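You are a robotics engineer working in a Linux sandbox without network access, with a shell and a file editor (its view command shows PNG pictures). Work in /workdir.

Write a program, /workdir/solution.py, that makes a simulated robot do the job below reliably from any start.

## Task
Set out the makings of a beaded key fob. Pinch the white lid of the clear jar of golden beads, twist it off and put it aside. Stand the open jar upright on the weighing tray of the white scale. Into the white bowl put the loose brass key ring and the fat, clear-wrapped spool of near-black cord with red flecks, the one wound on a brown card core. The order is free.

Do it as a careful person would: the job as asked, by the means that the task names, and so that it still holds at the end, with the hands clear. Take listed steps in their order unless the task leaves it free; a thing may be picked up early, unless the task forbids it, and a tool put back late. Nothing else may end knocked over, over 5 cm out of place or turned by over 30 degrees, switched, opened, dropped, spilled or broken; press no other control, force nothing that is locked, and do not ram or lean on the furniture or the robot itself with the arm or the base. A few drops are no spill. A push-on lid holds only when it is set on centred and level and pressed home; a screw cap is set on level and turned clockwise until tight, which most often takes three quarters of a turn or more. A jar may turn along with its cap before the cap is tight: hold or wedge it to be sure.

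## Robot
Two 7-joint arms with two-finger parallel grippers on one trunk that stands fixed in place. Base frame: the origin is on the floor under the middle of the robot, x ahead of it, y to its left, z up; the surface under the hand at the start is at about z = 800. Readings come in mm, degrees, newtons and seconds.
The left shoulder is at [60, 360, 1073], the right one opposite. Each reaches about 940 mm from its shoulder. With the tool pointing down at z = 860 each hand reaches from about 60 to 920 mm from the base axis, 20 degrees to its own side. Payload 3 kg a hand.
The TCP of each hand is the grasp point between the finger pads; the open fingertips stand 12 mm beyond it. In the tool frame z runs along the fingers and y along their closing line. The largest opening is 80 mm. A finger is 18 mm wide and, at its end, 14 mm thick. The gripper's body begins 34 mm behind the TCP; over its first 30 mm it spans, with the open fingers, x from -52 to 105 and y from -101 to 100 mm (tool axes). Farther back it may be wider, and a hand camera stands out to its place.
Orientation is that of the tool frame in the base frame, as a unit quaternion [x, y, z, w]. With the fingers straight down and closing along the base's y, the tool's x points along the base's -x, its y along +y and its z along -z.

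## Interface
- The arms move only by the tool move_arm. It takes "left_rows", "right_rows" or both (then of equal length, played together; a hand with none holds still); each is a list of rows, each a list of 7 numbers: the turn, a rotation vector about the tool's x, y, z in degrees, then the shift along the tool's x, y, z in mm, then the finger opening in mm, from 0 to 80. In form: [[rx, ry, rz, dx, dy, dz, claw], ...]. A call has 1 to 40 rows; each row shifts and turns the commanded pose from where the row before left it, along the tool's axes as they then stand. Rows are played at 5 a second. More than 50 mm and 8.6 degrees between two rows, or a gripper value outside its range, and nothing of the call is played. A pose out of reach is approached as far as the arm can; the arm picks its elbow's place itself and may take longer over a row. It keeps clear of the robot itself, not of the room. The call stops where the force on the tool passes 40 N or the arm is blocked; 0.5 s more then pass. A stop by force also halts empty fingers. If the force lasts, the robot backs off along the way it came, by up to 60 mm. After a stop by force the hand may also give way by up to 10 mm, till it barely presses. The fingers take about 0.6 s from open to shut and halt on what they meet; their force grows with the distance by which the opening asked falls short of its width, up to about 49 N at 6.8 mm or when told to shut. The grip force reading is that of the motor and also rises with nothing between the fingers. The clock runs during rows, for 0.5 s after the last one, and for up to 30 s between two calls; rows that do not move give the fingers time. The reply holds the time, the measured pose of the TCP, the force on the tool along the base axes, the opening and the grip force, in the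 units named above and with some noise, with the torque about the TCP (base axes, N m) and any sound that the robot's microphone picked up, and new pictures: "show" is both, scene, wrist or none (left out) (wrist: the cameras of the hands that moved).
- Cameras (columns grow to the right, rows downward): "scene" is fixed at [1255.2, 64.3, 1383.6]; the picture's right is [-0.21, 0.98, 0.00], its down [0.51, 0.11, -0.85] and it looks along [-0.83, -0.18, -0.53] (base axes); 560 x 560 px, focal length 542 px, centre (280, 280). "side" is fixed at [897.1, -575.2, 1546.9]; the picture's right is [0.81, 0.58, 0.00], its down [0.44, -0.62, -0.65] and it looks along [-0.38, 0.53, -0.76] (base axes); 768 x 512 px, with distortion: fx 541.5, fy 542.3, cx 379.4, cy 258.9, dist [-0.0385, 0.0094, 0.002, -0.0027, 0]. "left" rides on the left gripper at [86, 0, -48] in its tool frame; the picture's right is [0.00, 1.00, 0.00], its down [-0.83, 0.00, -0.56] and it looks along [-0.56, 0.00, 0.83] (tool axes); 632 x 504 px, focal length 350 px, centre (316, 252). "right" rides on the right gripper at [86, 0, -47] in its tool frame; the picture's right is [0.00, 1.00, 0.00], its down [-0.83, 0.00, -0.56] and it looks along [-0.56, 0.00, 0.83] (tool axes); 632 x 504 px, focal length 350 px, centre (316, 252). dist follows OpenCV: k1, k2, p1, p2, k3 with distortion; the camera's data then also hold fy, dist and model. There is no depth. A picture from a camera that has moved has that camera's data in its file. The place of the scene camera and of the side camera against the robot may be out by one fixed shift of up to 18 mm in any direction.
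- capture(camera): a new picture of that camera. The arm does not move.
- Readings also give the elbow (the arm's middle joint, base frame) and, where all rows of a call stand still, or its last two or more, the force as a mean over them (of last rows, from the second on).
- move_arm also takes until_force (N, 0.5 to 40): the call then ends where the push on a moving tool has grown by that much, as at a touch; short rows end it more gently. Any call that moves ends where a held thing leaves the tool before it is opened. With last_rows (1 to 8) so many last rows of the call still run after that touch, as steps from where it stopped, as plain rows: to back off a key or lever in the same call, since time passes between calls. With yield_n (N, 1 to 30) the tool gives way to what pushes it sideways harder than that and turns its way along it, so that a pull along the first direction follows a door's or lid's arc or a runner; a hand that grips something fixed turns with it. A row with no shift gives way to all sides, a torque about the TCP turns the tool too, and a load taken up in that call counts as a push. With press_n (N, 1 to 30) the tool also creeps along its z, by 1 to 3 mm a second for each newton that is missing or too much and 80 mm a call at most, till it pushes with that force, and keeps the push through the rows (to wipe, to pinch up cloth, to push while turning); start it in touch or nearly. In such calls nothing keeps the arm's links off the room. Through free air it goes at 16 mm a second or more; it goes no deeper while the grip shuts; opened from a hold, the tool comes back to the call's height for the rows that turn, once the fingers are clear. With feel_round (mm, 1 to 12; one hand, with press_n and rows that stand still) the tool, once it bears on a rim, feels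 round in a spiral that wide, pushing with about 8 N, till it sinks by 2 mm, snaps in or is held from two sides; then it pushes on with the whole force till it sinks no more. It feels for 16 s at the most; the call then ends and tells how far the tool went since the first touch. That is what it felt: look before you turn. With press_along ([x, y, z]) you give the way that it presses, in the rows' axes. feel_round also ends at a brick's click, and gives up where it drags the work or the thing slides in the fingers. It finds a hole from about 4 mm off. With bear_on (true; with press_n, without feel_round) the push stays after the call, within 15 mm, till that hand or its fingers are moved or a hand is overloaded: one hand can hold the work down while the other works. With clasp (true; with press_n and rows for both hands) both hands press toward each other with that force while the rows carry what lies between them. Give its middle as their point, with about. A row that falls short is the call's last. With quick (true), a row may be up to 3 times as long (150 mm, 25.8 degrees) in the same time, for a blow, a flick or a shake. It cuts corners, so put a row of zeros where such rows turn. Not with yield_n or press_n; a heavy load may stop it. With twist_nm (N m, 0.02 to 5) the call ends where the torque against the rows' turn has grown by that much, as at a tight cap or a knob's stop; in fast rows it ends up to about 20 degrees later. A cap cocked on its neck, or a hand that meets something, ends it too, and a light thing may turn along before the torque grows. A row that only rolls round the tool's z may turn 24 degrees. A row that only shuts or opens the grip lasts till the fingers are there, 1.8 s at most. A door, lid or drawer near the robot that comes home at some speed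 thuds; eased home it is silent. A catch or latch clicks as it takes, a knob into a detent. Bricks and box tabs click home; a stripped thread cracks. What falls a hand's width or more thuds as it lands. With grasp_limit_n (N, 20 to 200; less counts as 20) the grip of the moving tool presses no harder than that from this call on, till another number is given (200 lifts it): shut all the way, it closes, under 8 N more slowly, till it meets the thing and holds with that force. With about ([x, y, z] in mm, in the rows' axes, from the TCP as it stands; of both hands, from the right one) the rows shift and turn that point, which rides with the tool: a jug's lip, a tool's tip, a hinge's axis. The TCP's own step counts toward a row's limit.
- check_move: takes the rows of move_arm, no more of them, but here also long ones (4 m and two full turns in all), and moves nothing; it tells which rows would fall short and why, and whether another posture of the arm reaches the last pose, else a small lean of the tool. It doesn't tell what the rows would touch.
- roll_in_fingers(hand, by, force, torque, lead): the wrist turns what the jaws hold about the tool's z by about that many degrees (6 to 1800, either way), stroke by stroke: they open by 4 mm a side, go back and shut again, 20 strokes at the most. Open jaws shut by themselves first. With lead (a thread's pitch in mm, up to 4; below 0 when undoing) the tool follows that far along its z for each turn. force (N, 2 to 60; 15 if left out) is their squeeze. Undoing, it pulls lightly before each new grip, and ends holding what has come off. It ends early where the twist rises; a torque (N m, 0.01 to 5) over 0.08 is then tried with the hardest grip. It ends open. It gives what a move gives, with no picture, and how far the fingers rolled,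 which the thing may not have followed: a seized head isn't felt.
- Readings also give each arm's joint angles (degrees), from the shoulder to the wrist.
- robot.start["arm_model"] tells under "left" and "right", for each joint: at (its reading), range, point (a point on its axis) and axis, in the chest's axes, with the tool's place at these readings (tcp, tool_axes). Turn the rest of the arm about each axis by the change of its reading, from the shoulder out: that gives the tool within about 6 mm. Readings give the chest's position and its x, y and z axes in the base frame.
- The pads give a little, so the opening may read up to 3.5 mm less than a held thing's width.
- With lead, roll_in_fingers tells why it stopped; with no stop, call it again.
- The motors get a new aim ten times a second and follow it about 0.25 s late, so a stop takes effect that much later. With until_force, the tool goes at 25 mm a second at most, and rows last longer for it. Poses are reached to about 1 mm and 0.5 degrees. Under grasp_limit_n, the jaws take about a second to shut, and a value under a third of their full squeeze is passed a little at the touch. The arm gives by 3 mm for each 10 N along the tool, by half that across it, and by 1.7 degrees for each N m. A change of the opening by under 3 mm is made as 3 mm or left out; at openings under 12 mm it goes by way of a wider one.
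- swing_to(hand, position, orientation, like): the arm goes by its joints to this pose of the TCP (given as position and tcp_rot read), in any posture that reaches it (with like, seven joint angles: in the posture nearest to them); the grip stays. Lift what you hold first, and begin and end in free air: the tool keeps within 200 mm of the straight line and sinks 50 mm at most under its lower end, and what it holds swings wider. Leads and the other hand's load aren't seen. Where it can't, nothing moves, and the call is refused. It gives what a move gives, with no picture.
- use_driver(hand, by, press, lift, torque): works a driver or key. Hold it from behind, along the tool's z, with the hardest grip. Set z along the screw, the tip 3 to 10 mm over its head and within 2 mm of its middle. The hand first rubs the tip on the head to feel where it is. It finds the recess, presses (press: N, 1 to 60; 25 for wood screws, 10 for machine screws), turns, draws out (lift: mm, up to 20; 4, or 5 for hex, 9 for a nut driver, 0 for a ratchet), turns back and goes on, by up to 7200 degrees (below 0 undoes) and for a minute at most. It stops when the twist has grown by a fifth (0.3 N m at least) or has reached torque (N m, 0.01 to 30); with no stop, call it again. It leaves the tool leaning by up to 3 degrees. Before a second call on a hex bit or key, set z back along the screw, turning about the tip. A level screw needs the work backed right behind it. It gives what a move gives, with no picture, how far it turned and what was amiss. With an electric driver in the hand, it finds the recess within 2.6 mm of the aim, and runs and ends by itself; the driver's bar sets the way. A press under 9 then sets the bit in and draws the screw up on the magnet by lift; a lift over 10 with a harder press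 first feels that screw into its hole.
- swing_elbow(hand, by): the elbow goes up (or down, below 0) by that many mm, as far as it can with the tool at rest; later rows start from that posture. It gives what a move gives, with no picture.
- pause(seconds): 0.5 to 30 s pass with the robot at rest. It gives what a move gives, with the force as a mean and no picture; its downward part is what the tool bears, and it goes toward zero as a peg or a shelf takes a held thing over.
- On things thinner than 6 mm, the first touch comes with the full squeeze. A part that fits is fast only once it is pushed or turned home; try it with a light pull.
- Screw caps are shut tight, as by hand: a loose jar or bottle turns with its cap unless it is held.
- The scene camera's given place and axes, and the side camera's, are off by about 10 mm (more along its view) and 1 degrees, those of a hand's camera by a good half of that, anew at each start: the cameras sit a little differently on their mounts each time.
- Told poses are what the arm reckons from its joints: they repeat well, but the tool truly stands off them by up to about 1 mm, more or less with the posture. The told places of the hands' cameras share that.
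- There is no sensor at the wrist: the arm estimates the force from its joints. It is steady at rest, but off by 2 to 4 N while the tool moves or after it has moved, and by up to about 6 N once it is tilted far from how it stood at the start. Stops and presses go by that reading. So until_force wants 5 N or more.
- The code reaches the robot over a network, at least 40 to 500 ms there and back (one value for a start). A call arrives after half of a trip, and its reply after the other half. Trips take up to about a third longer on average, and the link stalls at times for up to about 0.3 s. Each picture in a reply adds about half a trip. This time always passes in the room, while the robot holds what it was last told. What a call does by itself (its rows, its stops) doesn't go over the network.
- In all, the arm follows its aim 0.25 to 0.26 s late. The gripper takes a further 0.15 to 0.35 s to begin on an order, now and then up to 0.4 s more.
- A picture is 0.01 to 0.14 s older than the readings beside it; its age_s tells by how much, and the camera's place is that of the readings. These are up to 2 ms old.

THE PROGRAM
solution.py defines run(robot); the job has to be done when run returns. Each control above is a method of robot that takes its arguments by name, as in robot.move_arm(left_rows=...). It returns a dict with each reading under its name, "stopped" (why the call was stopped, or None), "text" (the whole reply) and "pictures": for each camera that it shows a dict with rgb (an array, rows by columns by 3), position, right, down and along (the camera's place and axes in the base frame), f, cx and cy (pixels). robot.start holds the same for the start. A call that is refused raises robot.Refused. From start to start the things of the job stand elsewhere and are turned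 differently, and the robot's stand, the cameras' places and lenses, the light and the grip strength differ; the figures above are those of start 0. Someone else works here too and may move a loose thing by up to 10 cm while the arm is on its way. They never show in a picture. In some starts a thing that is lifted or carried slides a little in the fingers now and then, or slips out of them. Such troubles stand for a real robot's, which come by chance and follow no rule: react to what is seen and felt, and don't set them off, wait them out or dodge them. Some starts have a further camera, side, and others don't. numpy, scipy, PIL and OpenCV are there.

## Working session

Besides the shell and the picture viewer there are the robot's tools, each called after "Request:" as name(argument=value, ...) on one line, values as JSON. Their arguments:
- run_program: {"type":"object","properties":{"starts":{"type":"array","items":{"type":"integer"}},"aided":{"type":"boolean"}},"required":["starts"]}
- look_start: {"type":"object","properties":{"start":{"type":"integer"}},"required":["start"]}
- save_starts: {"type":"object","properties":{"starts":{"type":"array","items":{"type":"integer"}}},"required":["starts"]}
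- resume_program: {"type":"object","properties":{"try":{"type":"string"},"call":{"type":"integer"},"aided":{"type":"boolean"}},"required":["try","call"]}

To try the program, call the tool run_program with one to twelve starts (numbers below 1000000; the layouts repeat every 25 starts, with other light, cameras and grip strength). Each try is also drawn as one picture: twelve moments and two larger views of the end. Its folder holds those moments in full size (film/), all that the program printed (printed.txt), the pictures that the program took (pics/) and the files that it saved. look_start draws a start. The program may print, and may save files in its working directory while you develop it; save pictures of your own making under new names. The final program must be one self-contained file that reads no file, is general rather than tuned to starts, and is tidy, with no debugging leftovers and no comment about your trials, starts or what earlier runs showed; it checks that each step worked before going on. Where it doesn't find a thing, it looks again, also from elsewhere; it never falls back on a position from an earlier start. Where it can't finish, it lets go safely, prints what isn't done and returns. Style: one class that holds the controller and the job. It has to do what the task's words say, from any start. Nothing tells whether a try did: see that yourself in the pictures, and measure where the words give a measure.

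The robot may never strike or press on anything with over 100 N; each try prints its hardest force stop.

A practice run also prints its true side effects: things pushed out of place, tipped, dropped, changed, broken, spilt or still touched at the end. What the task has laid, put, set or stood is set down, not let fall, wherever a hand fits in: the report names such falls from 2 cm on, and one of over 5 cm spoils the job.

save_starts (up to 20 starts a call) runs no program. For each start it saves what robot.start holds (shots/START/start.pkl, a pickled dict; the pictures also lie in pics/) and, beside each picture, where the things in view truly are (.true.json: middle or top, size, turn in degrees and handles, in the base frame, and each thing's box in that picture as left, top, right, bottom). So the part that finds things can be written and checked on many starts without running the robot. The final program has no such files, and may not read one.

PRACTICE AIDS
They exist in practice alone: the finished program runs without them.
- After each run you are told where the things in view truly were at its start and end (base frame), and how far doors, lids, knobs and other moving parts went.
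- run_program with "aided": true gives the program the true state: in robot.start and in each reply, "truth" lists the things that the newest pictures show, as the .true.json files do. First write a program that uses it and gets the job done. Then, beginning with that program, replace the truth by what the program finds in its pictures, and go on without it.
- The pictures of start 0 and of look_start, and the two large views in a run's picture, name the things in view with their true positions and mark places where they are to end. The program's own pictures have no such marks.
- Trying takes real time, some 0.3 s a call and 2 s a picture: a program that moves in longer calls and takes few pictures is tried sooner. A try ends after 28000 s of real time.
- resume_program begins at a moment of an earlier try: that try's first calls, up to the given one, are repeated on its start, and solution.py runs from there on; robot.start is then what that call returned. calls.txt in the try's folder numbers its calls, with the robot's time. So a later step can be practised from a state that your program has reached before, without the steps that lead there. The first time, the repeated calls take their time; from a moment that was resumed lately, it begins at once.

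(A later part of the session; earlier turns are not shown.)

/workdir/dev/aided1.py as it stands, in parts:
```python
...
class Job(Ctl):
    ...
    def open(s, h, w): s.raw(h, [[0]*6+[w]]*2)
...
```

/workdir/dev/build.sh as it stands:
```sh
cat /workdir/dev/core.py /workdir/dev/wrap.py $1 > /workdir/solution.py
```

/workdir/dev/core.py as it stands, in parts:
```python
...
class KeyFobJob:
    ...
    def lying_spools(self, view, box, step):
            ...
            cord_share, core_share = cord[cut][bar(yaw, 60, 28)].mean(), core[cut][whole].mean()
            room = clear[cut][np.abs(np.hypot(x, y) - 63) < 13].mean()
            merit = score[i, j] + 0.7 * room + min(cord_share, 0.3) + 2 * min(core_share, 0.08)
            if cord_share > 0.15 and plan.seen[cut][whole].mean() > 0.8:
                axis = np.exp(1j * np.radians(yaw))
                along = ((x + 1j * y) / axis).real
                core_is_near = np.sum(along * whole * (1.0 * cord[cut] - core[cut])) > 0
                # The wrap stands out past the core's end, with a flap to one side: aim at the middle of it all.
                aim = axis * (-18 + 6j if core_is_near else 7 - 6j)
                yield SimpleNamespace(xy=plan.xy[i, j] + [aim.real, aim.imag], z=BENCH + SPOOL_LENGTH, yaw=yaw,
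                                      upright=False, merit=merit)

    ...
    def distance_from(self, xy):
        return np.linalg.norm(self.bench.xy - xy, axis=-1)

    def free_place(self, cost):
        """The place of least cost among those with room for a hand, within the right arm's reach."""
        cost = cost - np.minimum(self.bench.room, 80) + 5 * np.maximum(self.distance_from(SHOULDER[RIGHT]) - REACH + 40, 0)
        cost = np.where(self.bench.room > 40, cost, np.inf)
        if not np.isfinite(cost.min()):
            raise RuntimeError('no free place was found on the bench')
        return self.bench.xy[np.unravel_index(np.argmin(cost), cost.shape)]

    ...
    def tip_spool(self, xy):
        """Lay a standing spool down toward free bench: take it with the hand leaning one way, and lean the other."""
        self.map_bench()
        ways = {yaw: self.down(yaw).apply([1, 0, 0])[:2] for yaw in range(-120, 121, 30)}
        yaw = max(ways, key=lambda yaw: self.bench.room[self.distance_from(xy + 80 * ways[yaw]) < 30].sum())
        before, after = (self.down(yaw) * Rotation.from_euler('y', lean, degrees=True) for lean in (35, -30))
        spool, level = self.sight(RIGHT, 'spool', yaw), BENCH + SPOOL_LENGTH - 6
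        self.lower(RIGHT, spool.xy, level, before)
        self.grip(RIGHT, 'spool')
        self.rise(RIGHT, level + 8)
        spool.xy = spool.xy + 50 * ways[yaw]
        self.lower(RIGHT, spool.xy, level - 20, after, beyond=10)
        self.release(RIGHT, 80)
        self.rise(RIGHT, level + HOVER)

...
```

View /tmp/a.png

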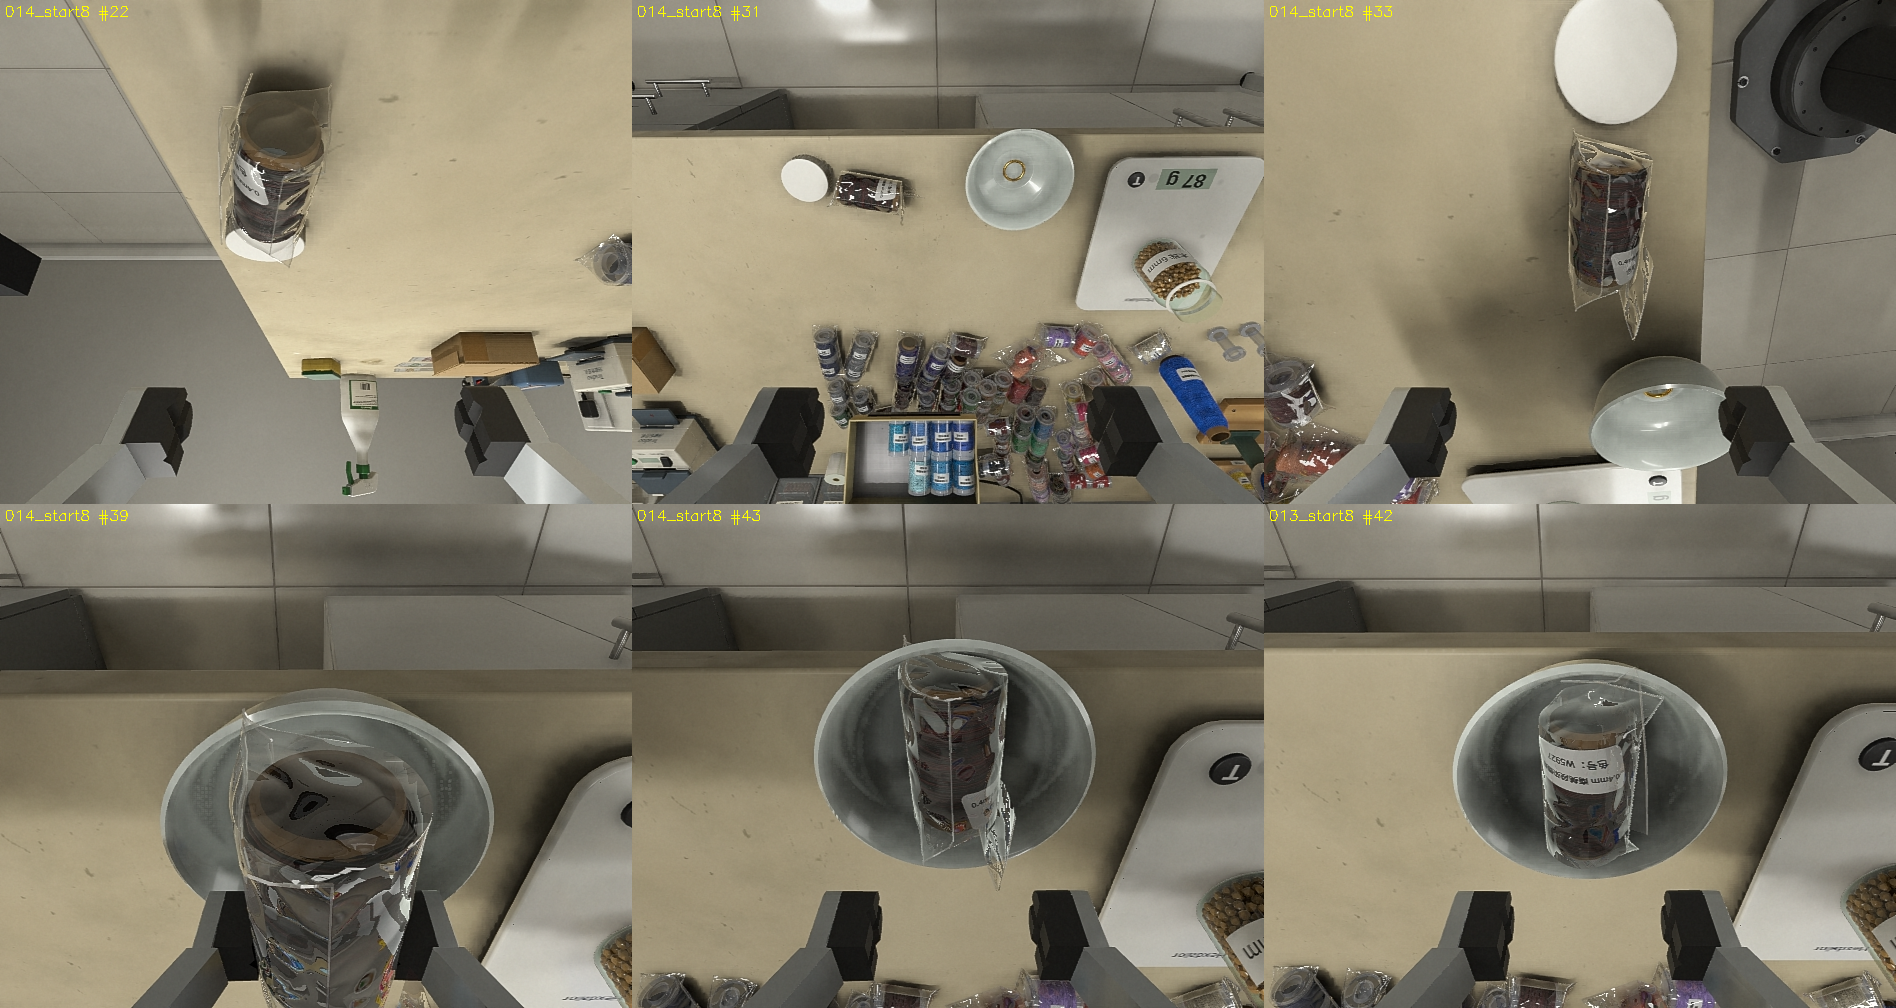

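```bash
cd /workdir/dev && python3 - <<'EOF'
s=open('core.py').read()
def rep(a,b,n=1):
    global s
    assert s.count(a)==n,(a,s.count(a))
    s=s.replace(a,b)
rep("else 7 - 6j)","else 2 - 6j)")
rep("""        yaw = max(ways, key=lambda yaw: self.bench.room[self.distance_from(xy + 80 * ways[yaw]) < 30].sum())
""","""        yaw = max(ways, key=lambda yaw: min(self.room_at(xy + far * ways[yaw]) for far in (60, 110, 160)))
""")
rep("""    def free_place(self""","""    def room_at(self, xy):
        return self.bench.room.flat[np.argmin(self.distance_from(xy))]

    def free_place(self""")
open('core.py','w').write(s)
EOF
sh build.sh
```

```text
(no output)
```

Request:
run_program(starts=[57,58,59,60,61,62,63,64,65,66,67,68])

```text
start 57: the program ran to its end; ended at 330 s after 151 calls; force stops 0; side effects: bead bowl was pushed out of place; brass key ring was let fall 5 cm into its place; picture: runs/015_start57/film.png
truly, at the start (base frame, mm): bead jar middle [568.0, -327.0, 846.0], turned 9.0 degrees; wrapped red and teal spool middle [711.0, -281.0, 818.0], turned -90.0 degrees; bead bowl top [690.0, 61.0, 807.0], turned 174.0 degrees; brass key ring middle [671.0, -40.0, 802.0], turned 153.0 degrees; bench scale pan top [678.0, 240.0, 818.0], turned -90.0 degrees; bead jar lid middle [568.0, -327.0, 889.0], turned 9.0 degrees; bench scale tare button middle [574.0, 185.0, 819.0], slid to -0.0 (shut 0.0, open 2.0); bead bowl middle [690.0, 61.0, 823.0], turned 174.0 degrees; bench scale middle [660.0, 240.0, 809.0], turned -90.0 degrees; wrapped lilac spool middle [827.0, 141.0, 814.0], turned 174.0 degrees; iceland blue cord spool middle [903.0, -2.0, 922.0], turned -90.0 degrees; sea blue cord spool middle [932.0, -3.0, 956.0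], turned -90.0 degrees; wrapped coral spool middle [838.0, 186.0, 814.0], turned 72.0 degrees; prussian blue cord spool middle [903.0, -32.0, 922.0], turned -90.0 degrees
truly, at the end (base frame, mm): bead jar middle [670.0, 261.0, 864.0], turned -81.0 degrees; wrapped red and teal spool middle [698.0, -278.0, 840.0], turned -130.0 degrees; bead bowl top [706.0, -297.0, 807.0], turned 102.0 degrees; brass key ring middle [691.0, -301.0, 809.0], turned -20.0 degrees; bench scale pan top [674.0, 263.0, 818.0], turned -88.0 degrees; bench scale tare button middle [571.0, 205.0, 819.0], slid to -0.0 (shut 0.0, open 2.0); order card middle [620.0, 670.0, 800.0], turned -94.0 degrees; bench scale middle [656.0, 263.0, 809.0], turned -88.0 degrees; bead jar lid middle [718.0, -379.0, 807.0], turned 119.0 degrees; bead bowl middle [706.0, -297.0, 823.0], turned 102.0 degrees
truly, parts that move: bench scale tare button slides from 0 (shut) to 2 (open) mm: -0 at the start, -0 to -0 on the way, -0 at the end; mailing box lid turns from 0 (shut) to 115 (open) degrees: -0 at the start, -0 to -0 on the way, -0 at the end
Trouble: the open jar slipped out of the fingers.
Trouble: the ring slipped out of the fingers.
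Trouble: the spool slipped out of the fingers.
Trouble: the load came down on the rim of the bowl.
Done: the lid twisted off and put aside
Done: the open jar on the scale
Done: the key ring in the bowl
Done: the spool in the bowl

start 58: the program ran to its end; ended at 540 s after 314 calls; force stops 0; side effects: bead bowl was pushed out of place; picture: runs/015_start58/film.png
truly, at the start (base frame, mm): bead jar middle [697.0, -98.0, 846.0], turned 143.0 degrees; wrapped red and teal spool middle [711.0, -281.0, 818.0], turned -90.0 degrees; bead bowl top [575.0, 48.0, 807.0], turned -82.0 degrees; brass key ring middle [574.0, -74.0, 802.0], turned -93.0 degrees; bench scale pan top [678.0, 240.0, 818.0], turned -90.0 degrees; bead jar lid middle [697.0, -98.0, 889.0], turned 143.0 degrees; bench scale tare button middle [574.0, 185.0, 819.0], slid to -0.0 (shut 0.0, open 2.0); bench scale middle [660.0, 240.0, 809.0], turned -90.0 degrees; bead bowl middle [575.0, 48.0, 823.0], turned -82.0 degrees; jade blue cord spool middle [903.0, -91.0, 922.0], turned -90.0 degrees; navy twin pack middle [862.0, -211.0, 814.0], turned -93.0 degrees; wrapped coral spool middle [838.0, 186.0, 814.0], turned 72.0 degrees; wrapped lilac spool middle [827.0, 141.0, 814.0], turned 174.0 degrees; whale-fall blue cord spool middle [903.0, -61.0, 922.0], turned -90.0 degrees; kraft sample tray middle [920.0, -70.0, 944.0], turned -90.0 degrees; slate twin pack middle [870.0, -164.0, 814.0], turned -110.0 degrees
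truly, at the end (base frame, mm): bead jar middle [680.0, 239.0, 864.0], turned 54.0 degrees; wrapped red and teal spool middle [756.0, -197.0, 859.0], turned -173.0 degrees; bead bowl top [740.0, -188.0, 807.0], turned -93.0 degrees; brass key ring middle [737.0, -187.0, 809.0], turned 166.0 degrees; bench scale pan top [678.0, 240.0, 818.0], turned -90.0 degrees; bead jar lid middle [601.0, -317.0, 807.0], turned -106.0 degrees; order card middle [620.0, 670.0, 800.0], turned -94.0 degrees; bench scale tare button middle [574.0, 185.0, 819.0], slid to -0.0 (shut 0.0, open 2.0); bench scale middle [660.0, 240.0, 809.0], turned -90.0 degrees
truly, parts that move: bench scale tare button slides from 0 (shut) to 2 (open) mm: -0 at the start, -0 to -0 on the way, -0 at the end; mailing box lid turns from 0 (shut) to 115 (open) degrees: -0 at the start, -0 to -0 on the way, -0 at the end
Trouble: the fingers closed to 0 mm, which is not the spool.
Trouble: the load came down on the rim of the bowl.
Trouble: the place of the spool could not be confirmed.
Trouble: the spool is not to be seen.
Trouble: the spool is not to be seen.
Trouble: the place of the spool could not be confirmed.
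Done: the lid twisted off and put aside
Done: the open jar on the scale
Done: the key ring in the bowl
Done: the spool in the bowl

start 59: the program ran to its end; ended at 201 s after 104 calls; force stops 0; side effects: none; picture: runs/015_start59/film.png
truly, at the start (base frame, mm): bead jar middle [649.0, -241.0, 846.0], turned -93.0 degrees; wrapped red and teal spool middle [761.0, -281.0, 818.0], turned -90.0 degrees; bead bowl top [675.0, 31.0, 807.0], turned 118.0 degrees; brass key ring middle [703.0, -64.0, 802.0], turned 60.0 degrees; bench scale pan top [728.0, 240.0, 818.0], turned -90.0 degrees; bead jar lid middle [649.0, -241.0, 889.0], turned -93.0 degrees; bench scale tare button middle [624.0, 185.0, 819.0], slid to -0.0 (shut 0.0, open 2.0); bench scale middle [710.0, 240.0, 809.0], turned -90.0 degrees; bead bowl middle [675.0, 31.0, 823.0], turned 118.0 degrees; wrapped coral spool middle [888.0, 186.0, 814.0], turned 72.0 degrees; wrapped lilac spool middle [877.0, 142.0, 814.0], turned 174.0 degrees; wrapped ivory spool middle [904.0, 294.0, 814.0], turned 46.0 degrees
truly, at the end (base frame, mm): bead jar middle [717.0, 236.0, 864.0], turned 170.0 degrees; wrapped red and teal spool middle [673.0, 39.0, 838.0], turned -101.0 degrees; bead bowl top [679.0, 31.0, 807.0], turned 120.0 degrees; brass key ring middle [678.0, 31.0, 809.0], turned -45.0 degrees; bench scale pan top [728.0, 240.0, 818.0], turned -90.0 degrees; bead jar lid middle [661.0, -362.0, 807.0], turned 17.0 degrees
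truly, parts that move: bench scale tare button slides from 0 (shut) to 2 (open) mm: -0 at the start, -0 to -0 on the way, -0 at the end; mailing box lid turns from 0 (shut) to 115 (open) degrees: -0 at the start, -0 to -0 on the way, -0 at the end
Done: the lid twisted off and put aside
Done: the open jar on the scale
Done: the key ring in the bowl
Done: the spool in the bowl

start 60: the program ran to its end; ended at 1330 s after 865 calls; force stops 0; side effects: ring gold was dropped, not set down; brass key ring was let fall 24 cm into its place; picture: runs/015_start60/film.png
truly, at the start (base frame, mm): bead jar middle [613.0, -125.0, 846.0], turned -131.0 degrees; wrapped red and teal spool middle [761.0, -231.0, 818.0], turned -90.0 degrees; bead bowl top [627.0, 121.0, 807.0], turned -90.0 degrees; brass key ring middle [745.0, 11.0, 802.0], turned 39.0 degrees; bench scale pan top [728.0, 290.0, 818.0], turned -90.0 degrees; bench scale tare button middle [624.0, 235.0, 819.0], slid to -0.0 (shut 0.0, open 2.0); bench scale middle [710.0, 290.0, 809.0], turned -90.0 degrees; bead jar lid middle [613.0, -125.0, 889.0], turned -131.0 degrees; bead bowl middle [627.0, 121.0, 823.0], turned -90.0 degrees; wrapped lilac spool middle [877.0, 192.0, 814.0], turned 174.0 degrees; wrapped coral spool middle [888.0, 236.0, 814.0], turned 72.0 degrees; wrapped ivory spool middle [904.0, 344.0, 814.0], turned 46.0 degrees; empty bobbin middle [885.0, 445.0, 822.0], turned 110.0 degrees; blossom twin pack middle [935.0, 289.0, 814.0], turned -52.0 degrees; empty bobbin middle [875.0, 490.0, 822.0], turned 70.0 degrees; blue cord cone middle [955.0, 400.0, 862.0], turned -90.0 degrees
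truly, at the end (base frame, mm): bead jar middle [613.0, -125.0, 846.0], turned -131.0 degrees; wrapped red and teal spool middle [629.0, 130.0, 838.0], turned -96.0 degrees; bead bowl top [635.0, 122.0, 807.0], turned -90.0 degrees; brass key ring middle [719.0, 14.0, 802.0], turned 41.0 degrees; bench scale pan top [728.0, 290.0, 818.0], turned -90.0 degrees; bench scale tare button middle [624.0, 235.0, 819.0], slid to -0.0 (shut 0.0, open 2.0); sponge middle [670.0, -700.0, 816.0]; bench scale middle [710.0, 290.0, 809.0], turned -90.0 degrees
truly, parts that move: bench scale tare button slides from 0 (shut) to 2 (open) mm: -0 at the start, -0 to -0 on the way, -0 at the end; mailing box lid turns from 0 (shut) to 115 (open) degrees: -0 at the start, -0 to -0 on the way, -0 at the end
Trouble: the closed jar is not to be seen.
Trouble: the closed jar is not to be seen.
Trouble: the closed jar is not to be seen.
Trouble: the closed jar is not to be seen.
Trouble: the closed jar is not to be seen.
Trouble: the closed jar is not to be seen.
Trouble: the open jar is not to be seen.
Trouble: the open jar is not to be seen.
Trouble: the open jar is not to be seen.
Trouble: the open jar is not to be seen.
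Trouble: the open jar is not to be seen.
Trouble: the open jar is not to be seen.
Trouble: the bowl is not to be seen.
While clearing the right hand: the right hand does not reach [ 753.    9. 1130.].
While clearing the right hand: the right hand does not reach [ 753.    9. 1129.].
Trouble: the bowl is not to be seen.
Trouble: the bowl is not to be seen.
Trouble: the ring is not to be seen.
Trouble: the bowl is not to be seen.
Trouble: the ring is not to be seen.
Trouble: the bowl is not to be seen.
Trouble: the bowl is not to be seen.
Trouble: the bowl is not to be seen.
Trouble: the bowl is not to be seen.
Trouble: the bowl is not to be seen.
Trouble: the bowl is not to be seen.
Trouble: the bowl is not to be seen.
Trouble: the bowl is not to be seen.
Trouble: the bowl is not to be seen.
Trouble: the bowl is not to be seen.
Trouble: the bowl is not to be seen.
Not done: the lid twisted off and put aside
Not done: the open jar on the scale
Not done: the key ring in the bowl
Not done: the spool in the bowl

start 61: the program ran to its end; ended at 437 s after 295 calls; force stops 0; side effects: bead jar tipped; picture: runs/015_start61/film.png
truly, at the start (base frame, mm): bead jar middle [720.0, -199.0, 846.0], turned -91.0 degrees; wrapped red and teal spool middle [761.0, -281.0, 818.0], turned -90.0 degrees; bead bowl top [702.0, 72.0, 807.0], turned -180.0 degrees; brass key ring middle [741.0, -30.0, 802.0], turned 53.0 degrees; bench scale pan top [728.0, 240.0, 818.0], turned -90.0 degrees; bench scale tare button middle [624.0, 185.0, 819.0], slid to -0.0 (shut 0.0, open 2.0); bench scale middle [710.0, 240.0, 809.0], turned -90.0 degrees; bead bowl middle [702.0, 72.0, 823.0], turned -180.0 degrees; bead jar lid middle [720.0, -199.0, 889.0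], turned -91.0 degrees; wrapped lilac spool middle [877.0, 141.0, 814.0], turned 174.0 degrees; wrapped coral spool middle [888.0, 186.0, 814.0], turned 72.0 degrees; wrapped ivory spool middle [904.0, 293.0, 814.0], turned 46.0 degrees; iceland blue cord spool middle [953.0, -2.0, 922.0], turned -90.0 degrees; blossom twin pack middle [935.0, 239.0, 814.0], turned -52.0 degrees; clear pack of orange cord middle [937.0, 114.0, 815.0], turned -90.0 degrees; sea blue cord spool middle [982.0, -3.0, 956.0], turned -90.0 degrees
truly, at the end (base frame, mm): bead jar middle [668.0, -80.0, 830.0], turned -152.0 degrees; wrapped red and teal spool middle [695.0, 83.0, 840.0], turned -104.0 degrees; bead bowl top [706.0, 72.0, 807.0], turned -179.0 degrees; brass key ring middle [705.0, 71.0, 809.0], turned -57.0 degrees; bench scale pan top [728.0, 240.0, 818.0], turned -90.0 degrees
truly, parts that move: bench scale tare button slides from 0 (shut) to 2 (open) mm: -0 at the start, -0 to -0 on the way, -0 at the end; mailing box lid turns from 0 (shut) to 115 (open) degrees: -0 at the start, -0 to -0 on the way, -0 at the end
Trouble: the closed jar is not to be seen.
Trouble: the closed jar is not to be seen.
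Trouble: the closed jar is not to be seen.
Trouble: the closed jar is not to be seen.
Trouble: the closed jar is not to be seen.
Trouble: the closed jar is not to be seen.
Trouble: the open jar is not to be seen.
Trouble: the open jar is not to be seen.
Trouble: the open jar is not to be seen.
Trouble: the open jar is not to be seen.
Trouble: the open jar is not to be seen.
Trouble: the open jar is not to be seen.
Not done: the lid twisted off and put aside
Not done: the open jar on the scale
Done: the key ring in the bowl
Done: the spool in the bowl

start 62: the program ran to its end; ended at 566 s after 357 calls; force stops 1, the hardest at 40 N; side effects: bead jar tipped; bead jar was dropped, not set down; picture: runs/015_start62/film.png
truly, at the start (base frame, mm): bead jar middle [570.0, -204.0, 846.0], turned 118.0 degrees; wrapped red and teal spool middle [711.0, -331.0, 818.0], turned -90.0 degrees; bead bowl top [702.0, 3.0, 807.0], turned -158.0 degrees; brass key ring middle [608.0, -126.0, 802.0], turned 144.0 degrees; bench scale pan top [678.0, 190.0, 818.0], turned -90.0 degrees; bead jar lid middle [570.0, -204.0, 889.0], turned 118.0 degrees; bench scale tare button middle [574.0, 135.0, 819.0], slid to -0.0 (shut 0.0, open 2.0); bench scale middle [660.0, 190.0, 809.0], turned -90.0 degrees; bead bowl middle [702.0, 3.0, 823.0], turned -158.0 degrees; wrapped lilac spool middle [827.0, 91.0, 814.0], turned 174.0 degrees; wrapped coral spool middle [838.0, 136.0, 814.0], turned 72.0 degrees; iceland blue cord spool middle [903.0, -52.0, 922.0], turned -90.0 degrees; sea blue cord spool middle [932.0, -53.0, 956.0], turned -90.0 degrees; wrapped ivory spool middle [854.0, 243.0, 814.0], turned 46.0 degrees; prussian blue cord spool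 middle [903.0, -82.0, 922.0], turned -90.0 degrees; blossom twin pack middle [885.0, 189.0, 814.0], turned -52.0 degrees
truly, at the end (base frame, mm): bead jar middle [691.0, -198.0, 829.0], turned 37.0 degrees; wrapped red and teal spool middle [695.0, 12.0, 838.0], turned -98.0 degrees; bead bowl top [703.0, 3.0, 807.0], turned -158.0 degrees; brass key ring middle [608.0, -126.0, 802.0], turned 144.0 degrees; bench scale pan top [678.0, 190.0, 818.0], turned -90.0 degrees; order card middle [620.0, 620.0, 800.0], turned -94.0 degrees
truly, parts that move: bench scale tare button slides from 0 (shut) to 2 (open) mm: -0 at the start, -0 to -0 on the way, -0 at the end; mailing box lid turns from 0 (shut) to 115 (open) degrees: -0 at the start, -0 to -0 on the way, -0 at the end
Trouble: the lid has not come off.
Trouble: the lid has not come off.
Trouble: the left hand was stopped on its way.
While clearing the right hand: the closed jar slipped out of the fingers.
Trouble: the closed jar is not to be seen.
Trouble: the closed jar is not to be seen.
Trouble: the closed jar is not to be seen.
Trouble: the open jar is not to be seen.
Trouble: the open jar is not to be seen.
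Trouble: the open jar is not to be seen.
Trouble: the open jar is not to be seen.
Trouble: the open jar is not to be seen.
Trouble: the open jar is not to be seen.
Trouble: the right hand was stopped on its way.
Trouble: the hand met something beside the ring.
Trouble: the hand met something beside the ring.
Trouble: the hand met something beside the ring.
Trouble: the hand met something beside the ring.
Trouble: the hand met something beside the ring.
Not done: the lid twisted off and put aside
Not done: the open jar on the scale
Not done: the key ring in the bowl
Done: the spool in the bowl

start 63: the program ran to its end; ended at 226 s after 125 calls; force stops 0; side effects: none; picture: runs/015_start63/film.png
truly, at the start (base frame, mm): bead jar middle [680.0, -139.0, 846.0], turned -147.0 degrees; wrapped red and teal spool middle [661.0, -331.0, 818.0], turned -90.0 degrees; bead bowl top [553.0, -2.0, 807.0], turned -83.0 degrees; brass key ring middle [492.0, -122.0, 802.0], turned -93.0 degrees; bench scale pan top [628.0, 190.0, 818.0], turned -90.0 degrees; bead jar lid middle [680.0, -139.0, 889.0], turned -147.0 degrees; bench scale middle [610.0, 190.0, 809.0], turned -90.0 degrees; bench scale tare button middle [524.0, 135.0, 819.0], slid to -0.0 (shut 0.0, open 2.0); navy twin pack middle [812.0, -260.0, 814.0], turned -93.0 degrees; jade blue cord spool middle [853.0, -141.0, 922.0], turned -90.0 degrees; wrapped coral spool middle [788.0, 136.0, 814.0], turned 72.0 degrees; wrapped ivory spool middle [804.0, 243.0, 814.0], turned 46.0 degrees; bead bowl middle [553.0, -2.0, 823.0], turned -83.0 degrees; wrapped lilac spool middle [777.0, 91.0, 814.0], turned 174.0 degrees; blue cord cone middle [855.0, 300.0, 862.0], turned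 -90.0 degrees; empty bobbin middle [785.0, 345.0, 822.0], turned 110.0 degrees
truly, at the end (base frame, mm): bead jar middle [634.0, 190.0, 864.0], turned 111.0 degrees; wrapped red and teal spool middle [547.0, 8.0, 837.0], turned -98.0 degrees; bead bowl top [555.0, -3.0, 807.0], turned -83.0 degrees; brass key ring middle [557.0, -4.0, 809.0], turned -157.0 degrees; bench scale pan top [628.0, 190.0, 818.0], turned -90.0 degrees; bead jar lid middle [558.0, -351.0, 807.0], turned -38.0 degrees; order card middle [570.0, 620.0, 800.0], turned -94.0 degrees
truly, parts that move: bench scale tare button slides from 0 (shut) to 2 (open) mm: -0 at the start, -0 to -0 on the way, -0 at the end; mailing box lid turns from 0 (shut) to 115 (open) degrees: -0 at the start, -0 to -0 on the way, -0 at the end
Trouble: the spool is not to be seen.
Done: the lid twisted off and put aside
Done: the open jar on the scale
Done: the key ring in the bowl
Done: the spool in the bowl

start 64: the program ran to its end; ended at 198 s after 105 calls; force stops 0; side effects: none; picture: runs/015_start64/film.png
truly, at the start (base frame, mm): bead jar middle [606.0, -412.0, 846.0], turned -73.0 degrees; wrapped red and teal spool middle [711.0, -331.0, 818.0], turned -90.0 degrees; bead bowl top [656.0, 5.0, 807.0], turned 143.0 degrees; brass key ring middle [570.0, -107.0, 802.0], turned -99.0 degrees; bench scale pan top [678.0, 190.0, 818.0], turned -90.0 degrees; bead jar lid middle [606.0, -412.0, 889.0], turned -73.0 degrees; bench scale tare button middle [574.0, 135.0, 819.0], slid to -0.0 (shut 0.0, open 2.0); bench scale middle [660.0, 190.0, 809.0], turned -90.0 degrees; bead bowl middle [656.0, 5.0, 823.0], turned 143.0 degrees
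truly, at the end (base frame, mm): bead jar middle [683.0, 192.0, 864.0], turned -165.0 degrees; wrapped red and teal spool middle [651.0, 14.0, 838.0], turned -98.0 degrees; bead bowl top [658.0, 5.0, 807.0], turned 142.0 degrees; brass key ring middle [656.0, 6.0, 809.0], turned -152.0 degrees; bench scale pan top [678.0, 190.0, 818.0], turned -90.0 degrees; order card middle [620.0, 620.0, 800.0], turned -94.0 degrees; bead jar lid middle [620.0, -244.0, 807.0], turned 37.0 degrees
truly, parts that move: bench scale tare button slides from 0 (shut) to 2 (open) mm: -0 at the start, -0 to -0 on the way, -0 at the end; mailing box lid turns from 0 (shut) to 115 (open) degrees: -0 at the start, -0 to -0 on the way, -0 at the end
Done: the lid twisted off and put aside
Done: the open jar on the scale
Done: the key ring in the bowl
Done: the spool in the bowl

start 65: the program ran to its end; ended at 402 s after 219 calls; force stops 0; side effects: brass key ring was let fall 5 cm into its place; picture: runs/015_start65/film.png
truly, at the start (base frame, mm): bead jar middle [636.0, -260.0, 846.0], turned -88.0 degrees; wrapped red and teal spool middle [761.0, -281.0, 818.0], turned -90.0 degrees; bead bowl top [645.0, 33.0, 807.0], turned 18.0 degrees; brass key ring middle [618.0, -66.0, 802.0], turned -32.0 degrees; bench scale pan top [728.0, 240.0, 818.0], turned -90.0 degrees; bead jar lid middle [636.0, -260.0, 889.0], turned -88.0 degrees; bench scale tare button middle [624.0, 185.0, 819.0], slid to -0.0 (shut 0.0, open 2.0); bench scale middle [710.0, 240.0, 809.0], turned -90.0 degrees; bead bowl middle [645.0, 33.0, 823.0], turned 18.0 degrees; wrapped lilac spool middle [877.0, 141.0, 814.0], turned 174.0 degrees; wrapped coral spool middle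 [888.0, 186.0, 814.0], turned 72.0 degrees; wrapped ivory spool middle [904.0, 293.0, 814.0], turned 46.0 degrees; blossom twin pack middle [935.0, 239.0, 814.0], turned -52.0 degrees; empty bobbin middle [885.0, 395.0, 822.0], turned 110.0 degrees; iceland blue cord spool middle [953.0, -2.0, 922.0], turned -90.0 degrees; blue cord cone middle [955.0, 350.0, 862.0], turned -90.0 degrees
truly, at the end (base frame, mm): bead jar middle [723.0, 239.0, 864.0], turned -171.0 degrees; wrapped red and teal spool middle [643.0, 40.0, 837.0], turned -94.0 degrees; bead bowl top [650.0, 33.0, 807.0], turned 19.0 degrees; brass key ring middle [645.0, 21.0, 809.0], turned -36.0 degrees; bench scale pan top [728.0, 240.0, 818.0], turned -90.0 degrees; bead jar lid middle [661.0, -384.0, 807.0], turned 22.0 degrees
truly, parts that move: bench scale tare button slides from 0 (shut) to 2 (open) mm: -0 at the start, -0 to -0 on the way, -0 at the end; mailing box lid turns from 0 (shut) to 115 (open) degrees: -0 at the start, -0 to -0 on the way, -0 at the end
Trouble: the ring is not to be seen.
Trouble: the ring slipped out of the fingers.
Trouble: the spool is not to be seen.
Trouble: the spool is not to be seen.
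Trouble: the spool is not to be seen.
Trouble: the spool is not to be seen.
Trouble: the spool is not to be seen.
Done: the lid twisted off and put aside
Done: the open jar on the scale
Done: the key ring in the bowl
Not done: the spool in the bowl

start 66: the program ran to its end; ended at 261 s after 136 calls; force stops 0; side effects: none; picture: runs/015_start66/film.png
truly, at the start (base frame, mm): bead jar middle [633.0, -258.0, 846.0], turned -59.0 degrees; wrapped red and teal spool middle [761.0, -331.0, 818.0], turned -90.0 degrees; bead bowl top [682.0, -21.0, 807.0], turned 66.0 degrees; brass key ring middle [711.0, -126.0, 802.0], turned -142.0 degrees; bench scale pan top [728.0, 190.0, 818.0], turned -90.0 degrees; bead jar lid middle [633.0, -258.0, 889.0], turned -59.0 degrees; bench scale tare button middle [624.0, 135.0, 819.0], slid to -0.0 (shut 0.0, open 2.0); bench scale middle [710.0, 190.0, 809.0], turned -90.0 degrees; bead bowl middle [682.0, -21.0, 823.0], turned 66.0 degrees
truly, at the end (base frame, mm): bead jar middle [726.0, 199.0, 864.0], turned -145.0 degrees; wrapped red and teal spool middle [676.0, -12.0, 837.0], turned -99.0 degrees; bead bowl top [683.0, -21.0, 807.0], turned 65.0 degrees; brass key ring middle [684.0, -19.0, 809.0], turned 113.0 degrees; bench scale pan top [728.0, 190.0, 818.0], turned -90.0 degrees; order card middle [670.0, 620.0, 800.0], turned -94.0 degrees
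truly, parts that move: bench scale tare button slides from 0 (shut) to 2 (open) mm: -0 at the start, -0 to -0 on the way, -0 at the end; mailing box lid turns from 0 (shut) to 115 (open) degrees: -0 at the start, -0 to -0 on the way, -0 at the end
Trouble: the lid slipped out of the fingers.
Trouble: the lid slipped out of the fingers.
Done: the lid twisted off and put aside
Done: the open jar on the scale
Done: the key ring in the bowl
Done: the spool in the bowl

start 67: the program ran to its end; ended at 226 s after 109 calls; force stops 0; side effects: none; picture: runs/015_start67/film.png
truly, at the start (base frame, mm): bead jar middle [690.0, -85.0, 846.0], turned 29.0 degrees; wrapped red and teal spool middle [661.0, -281.0, 818.0], turned -90.0 degrees; bead bowl top [567.0, 60.0, 807.0], turned -49.0 degrees; brass key ring middle [605.0, -73.0, 802.0], turned 86.0 degrees; bench scale pan top [628.0, 240.0, 818.0], turned -90.0 degrees; bench scale middle [610.0, 240.0, 809.0], turned -90.0 degrees; bead jar lid middle [690.0, -85.0, 889.0], turned 29.0 degrees; wrapped coral spool middle [788.0, 186.0, 814.0], turned 72.0 degrees; wrapped lilac spool middle [777.0, 142.0, 814.0], turned 174.0 degrees; bench scale tare button middle [524.0, 185.0, 819.0], slid to -0.0 (shut 0.0, open 2.0); bead bowl middle [567.0, 60.0, 823.0], turned -49.0 degrees; wrapped ivory spool middle [804.0, 294.0, 814.0], turned 46.0 degrees; iceland blue cord spool middle [853.0, -2.0, 922.0], turned -90.0 degrees; sea blue cord spool middle [882.0, -3.0, 956.0], turned -90.0 degrees; blossom twin pack middle [835.0, 239.0, 814.0], turned -52.0 degrees; blue cord cone middle [855.0, 350.0, 862.0], turned -90.0 degrees
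truly, at the end (base frame, mm): bead jar middle [617.0, 247.0, 864.0], turned -67.0 degrees; wrapped red and teal spool middle [561.0, 71.0, 839.0], turned -100.0 degrees; bead bowl top [572.0, 59.0, 807.0], turned -47.0 degrees; brass key ring middle [572.0, 59.0, 809.0], turned -19.0 degrees; bench scale pan top [628.0, 240.0, 818.0], turned -90.0 degrees; bead jar lid middle [556.0, -343.0, 807.0], turned 139.0 degrees; order card middle [570.0, 670.0, 800.0], turned -94.0 degrees; bench scale middle [610.0, 240.0, 809.0], turned -90.0 degrees; bench scale tare button middle [524.0, 185.0, 819.0], slid to -0.0 (shut 0.0, open 2.0); sponge middle [570.0, -750.0, 816.0]
truly, parts that move: bench scale tare button slides from 0 (shut) to 2 (open) mm: -0 at the start, -0 to -0 on the way, -0 at the end; mailing box lid turns from 0 (shut) to 115 (open) degrees: -0 at the start, -0 to -0 on the way, -0 at the end
Done: the lid twisted off and put aside
Done: the open jar on the scale
Done: the key ring in the bowl
Done: the spool in the bowl

start 68: the program ran to its end; ended at 225 s after 124 calls; force stops 0; side effects: none; picture: runs/015_start68/film.png
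truly, at the start (base frame, mm): bead jar middle [713.0, -242.0, 846.0], turned 100.0 degrees; wrapped red and teal spool middle [761.0, -331.0, 818.0], turned -90.0 degrees; bead bowl top [652.0, -5.0, 807.0], turned 138.0 degrees; brass key ring middle [611.0, -117.0, 802.0], turned 169.0 degrees; bench scale pan top [728.0, 190.0, 818.0], turned -90.0 degrees; bead jar lid middle [713.0, -242.0, 889.0], turned 100.0 degrees; bench scale tare button middle [624.0, 135.0, 819.0], slid to -0.0 (shut 0.0, open 2.0); bead bowl middle [652.0, -5.0, 823.0], turned 138.0 degrees; bench scale middle [710.0, 190.0, 809.0], turned -90.0 degrees
truly, at the end (base frame, mm): bead jar middle [734.0, 189.0, 864.0], turned 9.0 degrees; wrapped red and teal spool middle [653.0, -14.0, 853.0], turned 90.0 degrees; bead bowl top [651.0, -6.0, 807.0], turned 138.0 degrees; brass key ring middle [650.0, -7.0, 809.0], turned 97.0 degrees; bench scale pan top [728.0, 190.0, 818.0], turned -90.0 degrees; bead jar lid middle [650.0, -359.0, 807.0], turned -150.0 degrees; order card middle [670.0, 620.0, 800.0], turned -94.0 degrees
truly, parts that move: bench scale tare button slides from 0 (shut) to 2 (open) mm: -0 at the start, -0 to -0 on the way, -0 at the end; mailing box lid turns from 0 (shut) to 115 (open) degrees: -0 at the start, -0 to -0 on the way, -0 at the end
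Trouble: the spool slipped out of the fingers.
Done: the lid twisted off and put aside
Done: the open jar on the scale
Done: the key ring in the bowl
Done: the spool in the bowl
```

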